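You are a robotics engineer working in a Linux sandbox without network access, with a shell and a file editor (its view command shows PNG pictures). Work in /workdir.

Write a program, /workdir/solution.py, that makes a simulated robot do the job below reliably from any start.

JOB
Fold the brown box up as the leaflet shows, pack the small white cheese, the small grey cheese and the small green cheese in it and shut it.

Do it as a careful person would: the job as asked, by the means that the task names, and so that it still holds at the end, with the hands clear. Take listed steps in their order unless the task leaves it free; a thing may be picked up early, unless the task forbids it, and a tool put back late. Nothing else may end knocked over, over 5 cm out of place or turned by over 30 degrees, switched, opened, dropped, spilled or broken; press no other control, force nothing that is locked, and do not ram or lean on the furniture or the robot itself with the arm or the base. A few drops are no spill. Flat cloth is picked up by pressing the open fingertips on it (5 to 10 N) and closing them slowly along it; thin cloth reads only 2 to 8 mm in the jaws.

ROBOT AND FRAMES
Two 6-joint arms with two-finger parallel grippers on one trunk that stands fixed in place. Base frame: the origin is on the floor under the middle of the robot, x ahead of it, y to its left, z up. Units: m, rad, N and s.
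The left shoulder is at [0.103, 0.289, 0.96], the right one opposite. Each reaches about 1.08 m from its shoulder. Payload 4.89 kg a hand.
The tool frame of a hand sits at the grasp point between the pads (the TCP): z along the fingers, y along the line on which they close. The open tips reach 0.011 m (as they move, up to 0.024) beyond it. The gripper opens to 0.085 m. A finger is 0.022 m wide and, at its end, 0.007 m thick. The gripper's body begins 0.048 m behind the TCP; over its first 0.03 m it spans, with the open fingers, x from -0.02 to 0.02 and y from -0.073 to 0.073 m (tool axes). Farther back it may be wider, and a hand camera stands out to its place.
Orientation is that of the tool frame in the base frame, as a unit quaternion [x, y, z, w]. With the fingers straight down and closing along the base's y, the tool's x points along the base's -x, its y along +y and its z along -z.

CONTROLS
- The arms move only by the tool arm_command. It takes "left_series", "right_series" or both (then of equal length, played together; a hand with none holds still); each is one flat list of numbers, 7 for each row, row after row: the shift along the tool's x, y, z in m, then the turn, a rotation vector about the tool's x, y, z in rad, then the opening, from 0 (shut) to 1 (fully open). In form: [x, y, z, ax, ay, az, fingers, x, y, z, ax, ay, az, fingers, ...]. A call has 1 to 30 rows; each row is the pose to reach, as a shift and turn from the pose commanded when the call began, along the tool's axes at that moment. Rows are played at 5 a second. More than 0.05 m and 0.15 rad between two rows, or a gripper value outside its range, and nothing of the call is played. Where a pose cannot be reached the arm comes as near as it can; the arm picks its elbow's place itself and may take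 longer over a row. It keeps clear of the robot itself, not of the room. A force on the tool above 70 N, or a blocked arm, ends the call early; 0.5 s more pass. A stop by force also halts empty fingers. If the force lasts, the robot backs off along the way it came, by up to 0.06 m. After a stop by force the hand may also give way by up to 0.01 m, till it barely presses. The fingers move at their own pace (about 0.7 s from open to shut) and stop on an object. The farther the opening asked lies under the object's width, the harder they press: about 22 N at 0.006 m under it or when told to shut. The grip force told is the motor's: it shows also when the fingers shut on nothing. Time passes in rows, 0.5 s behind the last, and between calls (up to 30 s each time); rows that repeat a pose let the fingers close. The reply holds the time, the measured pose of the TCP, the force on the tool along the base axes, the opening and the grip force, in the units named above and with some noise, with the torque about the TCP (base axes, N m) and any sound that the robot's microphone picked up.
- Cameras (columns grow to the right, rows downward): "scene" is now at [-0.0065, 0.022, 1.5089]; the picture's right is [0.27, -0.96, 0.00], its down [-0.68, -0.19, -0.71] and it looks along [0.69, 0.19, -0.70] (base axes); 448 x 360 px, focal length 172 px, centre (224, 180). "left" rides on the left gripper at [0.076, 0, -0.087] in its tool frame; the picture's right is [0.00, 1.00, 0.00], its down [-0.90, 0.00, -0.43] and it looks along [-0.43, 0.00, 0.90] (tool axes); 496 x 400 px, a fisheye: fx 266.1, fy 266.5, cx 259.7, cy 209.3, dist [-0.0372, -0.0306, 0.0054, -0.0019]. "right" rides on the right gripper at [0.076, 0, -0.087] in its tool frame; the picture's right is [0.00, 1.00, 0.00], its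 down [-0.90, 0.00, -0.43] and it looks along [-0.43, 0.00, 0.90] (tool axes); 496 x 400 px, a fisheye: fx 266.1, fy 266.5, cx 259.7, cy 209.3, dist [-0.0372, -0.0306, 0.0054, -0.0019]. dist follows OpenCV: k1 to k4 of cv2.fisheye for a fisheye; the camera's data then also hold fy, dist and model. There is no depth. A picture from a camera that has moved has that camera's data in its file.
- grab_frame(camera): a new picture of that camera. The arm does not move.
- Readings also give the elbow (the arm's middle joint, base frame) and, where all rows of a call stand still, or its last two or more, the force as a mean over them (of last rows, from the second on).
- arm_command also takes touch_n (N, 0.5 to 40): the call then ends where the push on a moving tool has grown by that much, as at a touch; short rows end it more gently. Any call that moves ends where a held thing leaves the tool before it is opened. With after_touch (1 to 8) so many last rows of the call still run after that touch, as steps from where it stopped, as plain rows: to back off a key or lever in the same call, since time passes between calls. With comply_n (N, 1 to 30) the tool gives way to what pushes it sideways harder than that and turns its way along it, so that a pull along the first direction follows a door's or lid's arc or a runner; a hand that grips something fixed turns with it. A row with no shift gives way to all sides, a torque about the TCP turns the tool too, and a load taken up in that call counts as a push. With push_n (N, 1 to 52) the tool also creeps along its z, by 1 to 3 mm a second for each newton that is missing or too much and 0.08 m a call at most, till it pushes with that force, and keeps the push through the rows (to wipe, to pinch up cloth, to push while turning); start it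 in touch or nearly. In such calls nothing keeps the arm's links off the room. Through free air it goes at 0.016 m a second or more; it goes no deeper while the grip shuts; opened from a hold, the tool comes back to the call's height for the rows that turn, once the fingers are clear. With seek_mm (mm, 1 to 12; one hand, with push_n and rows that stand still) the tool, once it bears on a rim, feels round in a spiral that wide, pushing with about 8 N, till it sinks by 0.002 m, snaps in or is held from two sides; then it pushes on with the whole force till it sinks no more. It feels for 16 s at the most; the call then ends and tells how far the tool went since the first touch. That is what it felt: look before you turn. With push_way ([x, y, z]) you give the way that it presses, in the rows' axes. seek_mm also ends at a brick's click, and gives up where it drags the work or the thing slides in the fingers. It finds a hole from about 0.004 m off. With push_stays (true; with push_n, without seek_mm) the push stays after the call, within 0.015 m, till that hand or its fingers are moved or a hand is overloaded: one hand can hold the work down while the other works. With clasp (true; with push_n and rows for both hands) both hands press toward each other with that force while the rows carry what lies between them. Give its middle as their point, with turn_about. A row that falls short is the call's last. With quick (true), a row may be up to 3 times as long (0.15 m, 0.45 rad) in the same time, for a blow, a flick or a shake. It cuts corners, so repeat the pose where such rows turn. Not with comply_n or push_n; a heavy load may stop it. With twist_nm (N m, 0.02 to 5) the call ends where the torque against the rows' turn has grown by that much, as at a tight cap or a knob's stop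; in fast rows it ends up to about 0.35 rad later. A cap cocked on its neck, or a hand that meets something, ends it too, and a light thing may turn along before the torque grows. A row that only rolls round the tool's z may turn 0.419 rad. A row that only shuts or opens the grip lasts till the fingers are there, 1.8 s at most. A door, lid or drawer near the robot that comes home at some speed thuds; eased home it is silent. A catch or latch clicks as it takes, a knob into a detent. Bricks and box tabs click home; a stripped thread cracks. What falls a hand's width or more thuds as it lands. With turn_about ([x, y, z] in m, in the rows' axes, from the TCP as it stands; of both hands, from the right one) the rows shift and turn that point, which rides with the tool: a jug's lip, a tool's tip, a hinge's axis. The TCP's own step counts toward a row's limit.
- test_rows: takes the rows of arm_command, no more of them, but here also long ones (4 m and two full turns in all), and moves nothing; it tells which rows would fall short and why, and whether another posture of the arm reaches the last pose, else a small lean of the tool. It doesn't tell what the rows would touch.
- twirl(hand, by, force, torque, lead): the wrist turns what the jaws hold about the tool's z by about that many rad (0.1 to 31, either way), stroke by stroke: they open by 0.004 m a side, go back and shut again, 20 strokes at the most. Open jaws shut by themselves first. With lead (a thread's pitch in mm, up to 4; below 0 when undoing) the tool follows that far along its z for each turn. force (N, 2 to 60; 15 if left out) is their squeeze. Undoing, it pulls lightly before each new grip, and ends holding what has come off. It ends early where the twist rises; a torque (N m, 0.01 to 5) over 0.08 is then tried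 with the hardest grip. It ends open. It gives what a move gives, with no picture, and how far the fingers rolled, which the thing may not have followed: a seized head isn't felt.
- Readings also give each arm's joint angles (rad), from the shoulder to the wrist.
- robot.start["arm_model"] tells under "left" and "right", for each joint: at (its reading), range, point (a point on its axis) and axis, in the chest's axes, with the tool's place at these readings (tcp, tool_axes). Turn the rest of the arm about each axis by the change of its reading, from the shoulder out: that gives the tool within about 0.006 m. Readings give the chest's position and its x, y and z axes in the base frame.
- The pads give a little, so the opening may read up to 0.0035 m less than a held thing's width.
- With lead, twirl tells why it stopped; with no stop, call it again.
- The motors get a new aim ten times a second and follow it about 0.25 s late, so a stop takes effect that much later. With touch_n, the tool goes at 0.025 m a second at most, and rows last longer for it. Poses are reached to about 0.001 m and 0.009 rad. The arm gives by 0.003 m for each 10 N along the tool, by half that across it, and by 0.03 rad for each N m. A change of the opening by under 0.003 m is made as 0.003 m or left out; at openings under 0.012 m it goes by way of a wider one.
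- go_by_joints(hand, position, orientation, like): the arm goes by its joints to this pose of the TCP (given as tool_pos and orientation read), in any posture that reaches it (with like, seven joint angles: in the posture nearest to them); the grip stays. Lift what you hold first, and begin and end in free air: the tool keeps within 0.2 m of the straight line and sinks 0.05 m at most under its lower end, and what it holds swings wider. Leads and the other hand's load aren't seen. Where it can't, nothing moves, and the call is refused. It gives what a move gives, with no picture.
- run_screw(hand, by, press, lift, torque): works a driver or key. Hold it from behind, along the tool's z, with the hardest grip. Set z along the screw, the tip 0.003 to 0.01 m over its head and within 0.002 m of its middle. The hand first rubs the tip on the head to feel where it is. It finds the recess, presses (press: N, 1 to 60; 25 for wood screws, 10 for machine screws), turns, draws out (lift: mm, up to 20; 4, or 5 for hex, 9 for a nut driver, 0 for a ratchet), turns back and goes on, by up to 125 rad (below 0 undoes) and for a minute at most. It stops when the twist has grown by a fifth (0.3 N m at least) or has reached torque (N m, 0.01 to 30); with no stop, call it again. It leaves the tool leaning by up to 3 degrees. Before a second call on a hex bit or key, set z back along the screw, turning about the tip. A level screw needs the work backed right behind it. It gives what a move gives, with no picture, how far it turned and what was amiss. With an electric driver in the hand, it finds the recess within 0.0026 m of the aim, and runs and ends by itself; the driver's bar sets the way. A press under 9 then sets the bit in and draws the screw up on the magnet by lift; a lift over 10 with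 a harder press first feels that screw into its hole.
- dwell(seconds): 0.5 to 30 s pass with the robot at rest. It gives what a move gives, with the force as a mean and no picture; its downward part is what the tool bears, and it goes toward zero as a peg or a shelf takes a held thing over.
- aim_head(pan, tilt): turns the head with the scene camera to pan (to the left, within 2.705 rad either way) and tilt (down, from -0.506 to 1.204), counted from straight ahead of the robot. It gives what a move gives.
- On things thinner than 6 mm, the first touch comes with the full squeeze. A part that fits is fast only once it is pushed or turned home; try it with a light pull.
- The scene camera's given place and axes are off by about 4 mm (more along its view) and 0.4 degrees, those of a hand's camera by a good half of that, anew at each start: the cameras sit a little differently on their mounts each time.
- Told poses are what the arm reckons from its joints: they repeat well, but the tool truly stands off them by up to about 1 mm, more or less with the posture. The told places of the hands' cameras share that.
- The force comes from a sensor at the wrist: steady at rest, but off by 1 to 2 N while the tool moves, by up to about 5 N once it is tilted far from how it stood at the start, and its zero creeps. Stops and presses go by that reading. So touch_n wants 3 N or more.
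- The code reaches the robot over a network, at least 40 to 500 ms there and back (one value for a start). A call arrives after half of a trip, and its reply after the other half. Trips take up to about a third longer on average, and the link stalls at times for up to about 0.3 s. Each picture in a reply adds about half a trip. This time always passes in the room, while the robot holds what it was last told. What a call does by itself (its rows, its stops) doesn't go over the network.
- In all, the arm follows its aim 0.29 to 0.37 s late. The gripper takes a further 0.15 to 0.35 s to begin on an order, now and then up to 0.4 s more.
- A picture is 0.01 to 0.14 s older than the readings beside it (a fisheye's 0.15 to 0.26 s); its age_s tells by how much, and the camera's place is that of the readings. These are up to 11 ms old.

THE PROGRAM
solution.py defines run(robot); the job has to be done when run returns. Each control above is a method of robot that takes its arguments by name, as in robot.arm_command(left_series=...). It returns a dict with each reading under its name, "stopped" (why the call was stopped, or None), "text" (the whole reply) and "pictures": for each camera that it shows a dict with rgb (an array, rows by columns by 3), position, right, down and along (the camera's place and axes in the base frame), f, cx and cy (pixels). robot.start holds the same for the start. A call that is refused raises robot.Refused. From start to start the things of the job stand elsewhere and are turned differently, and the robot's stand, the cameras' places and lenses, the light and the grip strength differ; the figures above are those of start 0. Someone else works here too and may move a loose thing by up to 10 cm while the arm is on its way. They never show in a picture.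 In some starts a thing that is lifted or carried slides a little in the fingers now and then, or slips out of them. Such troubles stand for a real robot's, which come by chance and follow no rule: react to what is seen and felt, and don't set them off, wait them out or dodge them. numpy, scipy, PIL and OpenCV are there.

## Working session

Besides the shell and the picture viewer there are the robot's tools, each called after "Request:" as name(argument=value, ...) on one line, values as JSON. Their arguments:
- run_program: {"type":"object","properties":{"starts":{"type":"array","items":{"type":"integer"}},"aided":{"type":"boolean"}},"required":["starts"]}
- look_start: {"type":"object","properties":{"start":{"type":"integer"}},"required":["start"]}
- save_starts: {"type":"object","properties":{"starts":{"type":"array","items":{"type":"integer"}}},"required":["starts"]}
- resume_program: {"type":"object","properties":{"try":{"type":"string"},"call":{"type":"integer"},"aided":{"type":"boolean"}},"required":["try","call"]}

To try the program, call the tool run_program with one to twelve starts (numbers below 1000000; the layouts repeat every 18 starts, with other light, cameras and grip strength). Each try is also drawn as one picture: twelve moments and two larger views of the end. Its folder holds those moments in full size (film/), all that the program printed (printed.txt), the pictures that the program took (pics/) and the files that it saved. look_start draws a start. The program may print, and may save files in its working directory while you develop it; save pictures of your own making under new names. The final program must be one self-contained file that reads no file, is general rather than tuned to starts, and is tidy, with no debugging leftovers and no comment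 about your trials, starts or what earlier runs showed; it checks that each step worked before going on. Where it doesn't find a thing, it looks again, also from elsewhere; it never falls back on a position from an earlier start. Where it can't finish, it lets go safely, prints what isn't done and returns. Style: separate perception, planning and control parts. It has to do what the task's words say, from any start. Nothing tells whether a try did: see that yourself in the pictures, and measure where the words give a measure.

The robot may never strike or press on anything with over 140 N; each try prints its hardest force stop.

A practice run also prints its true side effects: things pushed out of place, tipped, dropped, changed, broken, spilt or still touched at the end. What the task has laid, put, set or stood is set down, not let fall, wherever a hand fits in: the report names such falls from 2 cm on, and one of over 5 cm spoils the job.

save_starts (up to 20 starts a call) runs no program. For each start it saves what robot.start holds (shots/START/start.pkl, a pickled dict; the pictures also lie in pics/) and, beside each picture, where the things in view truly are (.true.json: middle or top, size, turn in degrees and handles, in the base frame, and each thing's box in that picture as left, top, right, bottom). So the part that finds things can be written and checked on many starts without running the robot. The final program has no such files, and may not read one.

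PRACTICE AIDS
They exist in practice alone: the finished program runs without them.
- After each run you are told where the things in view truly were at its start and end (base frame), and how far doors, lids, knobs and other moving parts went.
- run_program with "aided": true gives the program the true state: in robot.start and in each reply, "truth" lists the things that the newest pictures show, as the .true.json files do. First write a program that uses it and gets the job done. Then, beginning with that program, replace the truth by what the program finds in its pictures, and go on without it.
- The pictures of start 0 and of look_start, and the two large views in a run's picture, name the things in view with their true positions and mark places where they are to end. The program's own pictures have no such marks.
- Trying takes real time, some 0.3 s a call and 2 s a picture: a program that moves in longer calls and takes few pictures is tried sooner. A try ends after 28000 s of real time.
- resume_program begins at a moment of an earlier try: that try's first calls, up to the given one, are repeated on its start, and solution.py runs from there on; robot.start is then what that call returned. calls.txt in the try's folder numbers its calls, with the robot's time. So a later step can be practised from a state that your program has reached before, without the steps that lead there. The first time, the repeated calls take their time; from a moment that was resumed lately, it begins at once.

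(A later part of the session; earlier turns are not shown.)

```bash
cd /workdir; ls; ls src tools dev runs | head -100; wc -l src/*
```

```text
dev
mk
pics
runs
shots
solution.py
src
start0
tools
view
dev:
base.py
core.py
dbg.py
e1.py
e2.py
e3.py
e4.py
e5.py
e6.py
e7.py
e8.py
fold.py
spy.py
src_038
t1.py
t2.py
t3.py
t4.py

runs:
002_start2
003_start2
004_start1
005_start1
006_start1
007_start1
008_start14
009_start14
010_start14
011_start14
012_start14
013_start14
014_start14
015_start14
016_start14
017_start14
018_start14
019_start14
020_start14
021_start14
022_start14
023_start14
024_start14
025_start14
026_start14
027_start14
028_start14
029_start14
030_start14
031_start14
032_start14
033_start14
034_start14
035_start8
036_start0
036_start11
036_start8
037_start0
037_start13
037_start6
037_start8
038_start1
038_start10
038_start12
038_start15
038_start17
038_start2
038_start3
038_start4
038_start5
038_start6
038_start7
038_start9
039_start11
039_start14
039_start15
039_start16
039_start17
039_start26
039_start3
039_start4
039_start5
039_start9
040_start18
040_start19
040_start20
040_start24
040_start25
040_start26
040_start28
040_start30
040_start31
040_start33
040_start34
040_start35

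src:
1_geometry.py
2_perception.py
  165 src/1_geometry.py
  271 src/2_perception.py
  239 src/3_planning.py
  361 src/4_control.py
  262 src/5_job.py
 1298 total
```

```bash
cd /workdir; cat src/1_geometry* src/2_perception*
```

```text
"""Fold a roll-end carton from its flat blank, pack three cheeses in it and shut it.

One hand holds the card down while the other folds. Card springs back, so each crease is bent past its final
angle. The hand cameras find the box anew after every fold and check that the fold has stayed.

Lengths in a Frame are millimetres, in the base frame metres; angles are degrees unless they are headings.
"""
import re

import cv2
import numpy as np
from scipy.optimize import least_squares
from scipy.spatial.transform import Rotation as Rot

# ---------------------------------------------------------------- geometry

TABLE = 0.740
HANDS = ('left', 'right')
ARM_BASES = {'left': np.array([0.06, 0.42]), 'right': np.array([0.06, -0.42])}
PAD_WIDE, PAD_THICK, OPEN = 11.0, 7.0, 85.0
CHEESES = ('white', 'grey', 'green')
CHEESE_RADIUS, CHEESE_TOP = 27.0, 18.5

CARD, SKIN = 3.0, 1.5
SIDE_CREASE, SIDE_EDGE = 86.5, 134.7
FRONT_CREASE, TOP_CREASE, INNER_CREASE, FRONT_END = -81.5, -131.0, -138.0, -187.5
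BACK_CREASE, LID_CREASE, FLAP_CREASE, LID_END = 82.0, 131.0, 283.3, 323.7
WING_CREASE, WING_EDGE = 82.0, 123.4
NEAR, FAR = 1, -1
NAMES = {NEAR: 'near', FAR: 'far'}
TO_ROBOT, TO_LID, TO_FRONT = (1, 0, 0), (0, 1, 0), (0, -1, 0)
UP = np.array([0, 0, 1.0])


class Trouble(Exception):
    """A step did not work."""


def unit(v):
    v = np.asarray(v, float)
    return v / np.linalg.norm(v)


def cos(degrees):
    return np.cos(np.radians(degrees))


def sin(degrees):
    return np.sin(np.radians(degrees))


def ray(degrees):
    return np.stack([cos(degrees), sin(degrees)], -1)


def lean(x=0.0, y=0.0):
    """Direction from the fingertips to a hand that leans so many degrees toward +X and +Y."""
    return unit([sin(x) * cos(y), sin(y) * cos(x), cos(x) * cos(y)])


def tool_axes(z, x):
    z, x = unit(z), np.asarray(x, float)
    x = unit(x - z * (x @ z))
    return np.column_stack([x, np.cross(z, x), z])


def tip_reach(gap):
    """How far the fingertips stand beyond the TCP at this opening."""
    return np.sqrt(57.5 ** 2 - (gap / 2 - 5.7) ** 2) - 33.0


def mesh(reach, pitch):
    """Square grid of (X, Y) round the origin; columns run along X."""
    steps = np.arange(-round(reach / pitch), round(reach / pitch) + 1) * float(pitch)
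    return np.stack(np.meshgrid(steps, steps), -1)


def raised(points, height):
    points = np.asarray(points, float)
    return np.concatenate([points, np.full(points.shape[:-1] + (1,), float(height))], -1)


class Frame:
    """Millimetre frame on the table: Y along the heading (to the lid), X across it (to the robot), Z up."""

    def __init__(self, x, y, heading, mirrored=None):
        self.x, self.y, self.heading = x, y, heading
        self.mirrored = np.sin(heading) > 0 if mirrored is None else mirrored
        self.front, self.rear = HANDS[::-1] if self.mirrored else HANDS
        along = np.array([np.cos(heading), np.sin(heading), 0.0])
        across = np.array([along[1], -along[0], 0.0]) * (-1 if self.mirrored else 1)
        self.axes = np.column_stack([across, along, [0, 0, 1.0]])
        self.origin = np.array([x, y, TABLE])

    def world(self, points):
        return self.origin + np.asarray(points, float) @ self.axes.T * 1e-3

    def local(self, points):
        return (np.asarray(points, float) - self.origin) @ self.axes * 1e3

    def moved(self, X, Y, turn):
        """This frame shifted, and turned from its X toward its Y."""
        x, y, _ = self.world([X, Y, 0])
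        return Frame(x, y, self.heading + np.radians(-turn if self.mirrored else turn), self.mirrored)

    def turn_to(self, other):
        return (other.heading - self.heading + np.pi) % (2 * np.pi) - np.pi

    def pose(self, point, body=(0, 0, 1), camera=TO_ROBOT, gap=0.0, at=(0, 0)):
        """Tool pose (TCP, axes, opening) that puts a spot of the fingertips' plane (at: tool x, y) on a point."""
        axes = tool_axes(-np.asarray(body, float), camera)
        tcp = np.asarray(point, float) - axes @ [at[0], at[1], tip_reach(gap)]
        return self.world(tcp), tool_axes(self.axes @ axes[:, 2], self.axes @ axes[:, 0]), gap


def frame_at(place):
    """Frame at a place on the table with its X straight back toward the robot."""
    return Frame(place[0], place[1], -np.pi / 2)


def blank_panels():
    """Every panel of the flat blank: its parent, a point of its crease, the way out from it, and its outline."""
    def band(*rows):
        return [(s * half, Y) for half, Y in rows for s in (1, -1)]

    panels = {
        'base': (None, (0, 0), (0, 1), band((SIDE_CREASE, FRONT_CREASE), (SIDE_CREASE, BACK_CREASE))),
        'front wall': ('base', (0, FRONT_CREASE), (0, -1), band((86.5, FRONT_CREASE), (86.5, TOP_CREASE))),
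        'wall top': ('front wall', (0, TOP_CREASE), (0, -1), band((84, TOP_CREASE), (84, INNER_CREASE))),
        'inner wall': ('wall top', (0, INNER_CREASE), (0, -1), band((83, INNER_CREASE), (80.5, -185))),
        'back wall': ('base', (0, BACK_CREASE), (0, 1), band((86.5, BACK_CREASE), (86.5, LID_CREASE))),
        'lid': ('back wall', (0, LID_CREASE), (0, 1), band((WING_CREASE, LID_CREASE), (WING_CREASE, FLAP_CREASE))),
        'flap': ('lid', (0, FLAP_CREASE), (0, 1), band((75, FLAP_CREASE), (64, LID_END)))}
    for s, name in NAMES.items():
        def half(*points):
            return [(s * X, Y) for X, Y in points]

        side = f'{name} side'
        panels[side] = ('base', (s * SIDE_CREASE, 0), (s, 0),
                        half((SIDE_CREASE, -79), (SIDE_EDGE, -79), (SIDE_EDGE, 79), (SIDE_CREASE, 79)))
        for end, which, tip in ((-1, 'front', 138), (1, 'back', 133)):
            panels[f'{name} {which} ear'] = (side, (0, end * 79), (0, end), half(
                (88.5, end * 79), (133, end * 79), (133, end * (tip - 18)), (123, end * tip), (88.5, end * tip)))
        panels[f'{name} wing'] = ('lid', (s * WING_CREASE, 0), (s, 0), half(
            (WING_CREASE, 137), (98, 143), (107, 153), (116, 168), (WING_EDGE, 182), (WING_EDGE, 261),
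            (WING_CREASE, 277)))
        panels[f'{name} tab'] = ('inner wall', (0, -185), (0, -1),
                                 half((31, -185), (63, -185), (63, FRONT_END), (31, FRONT_END)))
    return panels


PANELS = blank_panels()


def panel_corners(angles):
    """Corners of both faces of every panel, in the box's frame, with the creases bent by these angles."""
    placed, corners = {None: (np.eye(3), np.zeros(3))}, {}
    for name, (parent, root, out, outline) in PANELS.items():
        turn, shift = placed[parent]
        crease = np.array([*root, SKIN])
        bend = Rot.from_rotvec(np.radians(angles.get(name, 0)) * np.array([out[1], -out[0], 0])).as_matrix()
        placed[name] = turn, shift = turn @ bend, turn @ (crease - bend @ crease) + shift
        corners[name] = np.vstack([raised(outline, 0), raised(outline, CARD)]) @ turn.T + shift
    return corners


# ---------------------------------------------------------------- perception

# For each cheese: the mix of log colours in which it stands out, by how much at the least, and the height of
# its outline on the camera's side (the white one's flank is like the table, so only its top shows).
CHEESE_LOOKS = {'white': ((0, 0.3, 0.7), 0.10, CHEESE_TOP), 'grey': ((-1.5, 0, 1), 0.16, 1),
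                'green': ((-1, 2, -1), 0.2, 1)}
CLEAR_SCORES = {'white': 0.85, 'grey': 0.65, 'green': 0.65}
MOUNT_SLACK = np.array([2.3e-3] * 3 + [4e-3] * 3)


class View:
    """One picture of a hand camera. mount corrects the camera's told place and axes."""

    def __init__(self, hand, picture, mount, table=None):
        self.hand, self.picture, self.mount, self.table = hand, picture, mount, table
        told = np.column_stack([picture[key] for key in ('right', 'down', 'along')])
        self.axes = Rot.from_matrix(told).as_matrix()
        self.log_rgb = np.log(cv2.GaussianBlur(picture['rgb'].astype(np.float32), (0, 0), 0.7) + 4)

    @property
    def place(self):
        return np.array(self.picture['position']) + self.axes @ self.mount[:3]

    def pixels(self, points):
        seen = (points - self.place) @ self.axes @ Rot.from_rotvec(self.mount[3:]).as_matrix()
        off_axis = np.hypot(seen[..., 0], seen[..., 1]) + 1e-12
        angle = np.arctan2(off_axis, seen[..., 2])
        bent = angle * np.polyval([*self.picture['dist'][::-1], 1], angle ** 2)
        scale = np.where(angle < 1.0, bent, 9) / off_axis
        return seen[..., :2] * scale[..., None] * [self.picture['f'], self.picture['fy']] + [
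            self.picture['cx'], self.picture['cy']]

    def colours(self, points):
        """Log colours at points in space; NaN outside the picture."""
        spots = self.pixels(points).astype(np.float32).reshape(len(points), -1, 2)
        found = cv2.remap(self.log_rgb, spots, None, cv2.INTER_LINEAR, borderValue=(np.nan,) * 3)
        return found.reshape(points.shape)

    def wood(self):
        """Log colour of the bare table top."""
        places = raised(mesh(0.35, 0.01) + self.place[:2], TABLE)
        seen, x = self.colours(places), places[..., 0]
        shown = self.table.holds(places, 15) & np.isfinite(seen[..., 1])
        seen = seen[shown & (x <= max(self.table.front + 0.33, np.percentile(x[shown], 30)))]
        seen = seen[seen[:, 1] > np.percentile(seen[:, 1], 85) - 0.7]
        brown = seen[:, 0] - seen[:, 2]
        return np.median(seen[brown < np.percentile(brown, 15) + 0.14], axis=0)

    def cardness(self, places):
        """What hides places on the table: 1 for card, -1 for nothing, NaN where that cannot be told."""
        colours = self.colours(places) - self.wood()
        brown = colours[..., 0] - colours[..., 2]
        hand = (colours[..., 1] < -0.85) & (brown < 0.2)
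        return np.where(self.table.holds(places, 4) & ~hand, np.clip(brown / 0.16 - 1, -1, 1), np.nan)


class Table:
    """The table top's front, left and right edges, found where the dark floor ends."""

    def __init__(self, views):
        across = np.arange(-0.15, 0.15, 0.005)
        self.front = max(self.edge(view, [(x, view.place[1]) for x in np.arange(0.8, 0.45, -0.002)], across, (0, 1))
                         for view in views)
        self.left, self.right = (
            self.edge(view, [(self.front + 0.09, y) for y in view.place[1] + way * np.arange(0, 0.45, 0.002)],
                      across / 3, (1, 0)) for view, way in zip(views, (1, -1)))

    @staticmethod
    def edge(view, line, offsets, sideways):
        """The coordinate along a line at which the picture turns dark, or the last one seen if it does not."""
        line = np.array(line)
        strip = view.colours(raised(line[:, None] + offsets[:, None] * sideways, TABLE))[..., 1]
        seen = np.isfinite(strip).mean(axis=1) > 0.6
        line, bright = line[seen], np.nanpercentile(strip[seen], 60, axis=1)
        drops = [bright[k - 12:k].mean() - bright[k:k + 12].mean() for k in range(12, len(bright) - 11)]
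        best = np.argmax(drops)
        return line[best + 12 if drops[best] > 0.5 else -1] @ sideways[::-1]

    def holds(self, places, margin):
        x, y, margin = places[..., 0], places[..., 1], margin * 1e-3
        return (x > self.front + margin) & (y < self.left - margin) & (y > self.right + margin)


def cast(view, box, points):
    """Where points (in the box's frame) appear on the table as the camera sees them."""
    eye = box.local(view.place)
    return eye[:2] + (points[..., :2] - eye[:2]) * eye[2] / np.maximum(eye[2] - points[..., 2:], 20)


def silhouette(view, box, corners, reach, pitch):
    """The cells of mesh(reach, pitch) that the box hides."""
    half = round(reach / pitch)
    mask = np.zeros((2 * half + 1,) * 2, np.uint8)
    for points in corners.values():
        cells = np.round((cast(view, box, points) / pitch + half) * 16).astype(np.int32)
        cv2.fillConvexPoly(mask, cv2.convexHull(cells), 1, shift=4)
    return mask.astype(np.float32)


def search_box(views, guess, angles, reach, swing):
    """The pose round a guess at which the box's silhouette covers the most card."""
    size, pitch, best = 372, 4, (-np.inf, guess)
    maps = [np.nan_to_num(view.cardness(guess.world(raised(mesh(size + reach, pitch), 0)))).astype(np.float32)
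            for view in views]
    corners = panel_corners(angles)
    for turn in np.arange(-swing, swing + 1, 2.0):
        spin = Rot.from_euler('z', turn, degrees=True).as_matrix()
        turned = {name: points @ spin.T for name, points in corners.items()}
        scores = sum(cv2.matchTemplate(card, silhouette(view, guess, turned, size, pitch), cv2.TM_CCORR)
                     for view, card in zip(views, maps))
        if scores.max() > best[0]:
            best = scores.max(), guess.moved(*mesh(reach, pitch).reshape(-1, 2)[scores.argmax()], turn)
    return best[1]


def outline(view, box, corners, panels):
    """Points of some panels that lie on the box's silhouette, and the silhouette's outward normals there."""
    hulls = {name: points[cv2.convexHull(cast(view, box, points).astype(np.float32), returnPoints=False)[:, 0]]
             for name, points in corners.items()}
    points, normals = [], []
    for name in panels:
        for a, b in zip(hulls[name], np.roll(hulls[name], -1, axis=0)):
            run = cast(view, box, b) - cast(view, box, a)
            length = np.linalg.norm(run)
            for along in np.arange(3, length - 2, 4.0):
                points.append(a + (b - a) * along / length)
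                normals.append([run[1] / length, -run[0] / length])
    points, normals = np.array(points), np.array(normals)
    probes = cast(view, box, points) + np.array([0.7, 3, 7])[:, None, None] * normals
    free = np.ones(len(points), bool)
    for hull in hulls.values():
        hull = cast(view, box, hull)
        runs, offsets = np.roll(hull, -1, axis=0) - hull, probes[..., None, :] - hull
        free &= ~(runs[:, 0] * offsets[..., 1] > runs[:, 1] * offsets[..., 0]).all(axis=-1).any(axis=0)
    return points[free], normals[free]


def edge_marks(view, box, corners, panels, span):
    """Outline points paired with the card edges seen near them: point, pixel, and mm outward per pixel."""
    points, normals = outline(view, box, corners, panels)
    feet, offsets = cast(view, box, points), np.arange(-span - 3, span + 3.1, 0.5)
    card = view.cardness(box.world(raised(feet[:, None] + offsets[:, None] * normals[:, None], 0)))
    windows = np.lib.stride_tricks.sliding_window_view(card, 13, axis=1)
    steps = windows[..., :6].mean(axis=-1) - windows[..., 7:].mean(axis=-1)
    visible = np.isfinite(steps[:, steps.shape[1] // 2])
    steps = np.nan_to_num(steps)
    peaks = steps.argmax(axis=1)
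    weights = np.maximum(steps - 0.7 * steps.max(axis=1, keepdims=True), 0) + 1e-9
    weights *= abs(np.arange(steps.shape[1]) - peaks[:, None]) <= 6
    edges = feet + (weights @ offsets[6:-6] / weights.sum(axis=1))[:, None] * normals
    found = visible & (steps.max(axis=1) > 0.6)
    pixel, outward, onward = (view.pixels(box.world(raised(edges + shift, 0)))[found]
                              for shift in (0, normals, normals[:, ::-1] * [1, -1]))
    scale = np.linalg.inv(np.stack([outward - pixel, onward - pixel], -1))[:, 0]
    return (points[found], pixel, scale), visible.sum()


def fit_box(views, box, angles, panels, calibrate=False):
    """Refine the box's pose on the edges of the given panels. None if too few of them are where they belong.

    With calibrate the cameras' mounts are fitted too, which takes views from differently turned hands.
    """
    corners = panel_corners(angles)
    mounts = list({view.hand: view.mount for view in views}.values()) if calibrate else []
    before = np.array(mounts)
    for span in (12, 6, 3):
        marks, visible = zip(*(edge_marks(view, box, corners, panels, span) for view in views))

        def misses(values):
            for mount, slack in zip(mounts, values[3:].reshape(-1, 6)):
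                mount[:] = slack * MOUNT_SLACK
            pose = box.moved(*values[:3])
            return np.concatenate([((view.pixels(pose.world(points)) - pixel) * scale).sum(axis=1)
                                   for view, (points, pixel, scale) in zip(views, marks)])

        def costs(values):
            miss = misses(values)
            return np.concatenate([miss / np.sqrt(1 + (miss / (span / 3)) ** 2), values[:3] * 0.05, values[3:] * 2])

        values = least_squares(costs, np.concatenate([np.zeros(3), *(m / MOUNT_SLACK for m in mounts)])).x
        agreed = (abs(misses(values)) < 2.5).sum()
        box = box.moved(*values[:3])
    if agreed > max(40, 0.5 * sum(visible)):
        return box
    for mount, told in zip(mounts, before):
        mount[:] = told
    return None


def likeliest(views, box, angles, states):
    """The first of the states (angles of some creases) whose silhouette covers about the most card."""
    reach, pitch = 372, 2
    maps = [np.nan_to_num(view.cardness(box.world(raised(mesh(reach, pitch), 0)))) for view in views]

    def covered(state):
        corners = panel_corners({**angles, **state})
        return sum((card * silhouette(view, box, corners, reach, pitch)).sum() for view, card in zip(views, maps))

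    scores = np.array([covered(state) for state in states])
    return states[np.argmax(scores > scores.max() - 15)]


def rim_scores(view, kind, centres):
    """How clearly a cheese's outline shows round each of the centres: about 1 for a cheese, 0 for none."""
    channel, least, near_rim = CHEESE_LOOKS[kind]
    ways = ray(np.arange(0, 360, 18.0)) * 1e-3
    facing = (view.place[:2] - centres) @ ways.T > 0
    heights = TABLE + np.where(facing, near_rim, CHEESE_TOP)[..., None] * 1e-3
    inner, outer = (view.colours(np.concatenate([centres[:, None] + radius * ways, heights], -1)) @ channel
                    for radius in (CHEESE_RADIUS - 3, CHEESE_RADIUS + 3))
    return np.nan_to_num(np.tanh((inner - outer) / least), nan=-0.3).mean(axis=1)


def looks_like(view, kind, centre):
    patch = view.colours(raised(centre + mesh(0.014, 0.002), TABLE + CHEESE_TOP * 1e-3)).reshape(-1, 3) - view.wood()
    red, green, blue = patch.mean(axis=0)
    greenness = 2 * green - red - blue
    if not patch[:, 1].std() < 0.2:
        return False
    if kind == 'green':
        return greenness > 0.18 and green > -0.9
    if kind == 'grey':
        return greenness < 0.15 and -0.3 < red - blue < 0.03 and -0.95 < green < -0.13
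    return greenness < 0.18 and -0.22 < red - blue < 0.13 and green > -0.25


def sightings(view, kind, centres):
    """Score and place of every spot among the centres that looks like this cheese."""
    centres = centres[np.linalg.norm(centres - view.place[:2], axis=1) < 0.55]
    scores = np.zeros(len(centres))
    for first in range(0, len(centres), 10000):
        scores[first:first + 10000] = rim_scores(view, kind, centres[first:first + 10000])
    while (scores > 0.4).any():
        rough = centres[scores.argmax()]
        scores[np.linalg.norm(centres - rough, axis=1) < 0.03] = 0
        close = (rough + mesh(6, 0.5) * 1e-3).reshape(-1, 2)
        fine = rim_scores(view, kind, close)
        centre = np.average(close, axis=0, weights=np.maximum(fine - fine.max() + 0.08, 0))
        if fine.max() > 0.55 and looks_like(view, kind, centre):
            yield fine.max(), centre


def find_cheese(views, kind, near, reach, taken, missed=(), least=-np.inf):
    """Where a cheese lies within reach (mm) of a place, other than at the places taken; None if nowhere.

    Sightings count less at places where a cheese was missed before, and not at all below the score least.
    """
    def count(place, others):
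        return sum(np.linalg.norm(place - other) < 0.03 for other in others)

    table, centres = views[0].table, (near + mesh(reach, 4) * 1e-3).reshape(-1, 2)
    centres = centres[table.holds(centres, 0) & (centres[:, 0] < table.front + 0.55)]
    found = [(score - 0.4 * count(place, missed), np.linalg.norm(place - view.place[:2]), place)
             for view in views for score, place in sightings(view, kind, centres) if not count(place, taken)]
    found = [(score - 0.5 * distance, place) for score, distance, place in found if score > least]
    return max(found, key=lambda sighting: sighting[0])[1] if found else None


def covered_places(views):
    """The places on the table, 10 mm apart, that none of the pictures shows as bare wood."""
    table = views[0].table
    places = raised(mesh(0.8, 0.01) + (table.front, 0), TABLE)
    bare = np.zeros(places.shape[:2], bool)
    for view in views:
        red, green, blue = np.moveaxis(view.colours(places) - view.wood(), -1, 0)
        bare |= (abs(green + 0.1) < 0.4) & (abs(red - blue) < 0.13) & (abs(2 * green - red - blue) < 0.13)
    covered = cv2.morphologyEx((~bare).astype(np.uint8), cv2.MORPH_OPEN, np.ones((3, 3))) > 0
    return places[covered & table.holds(places, 20)][:, :2]
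```

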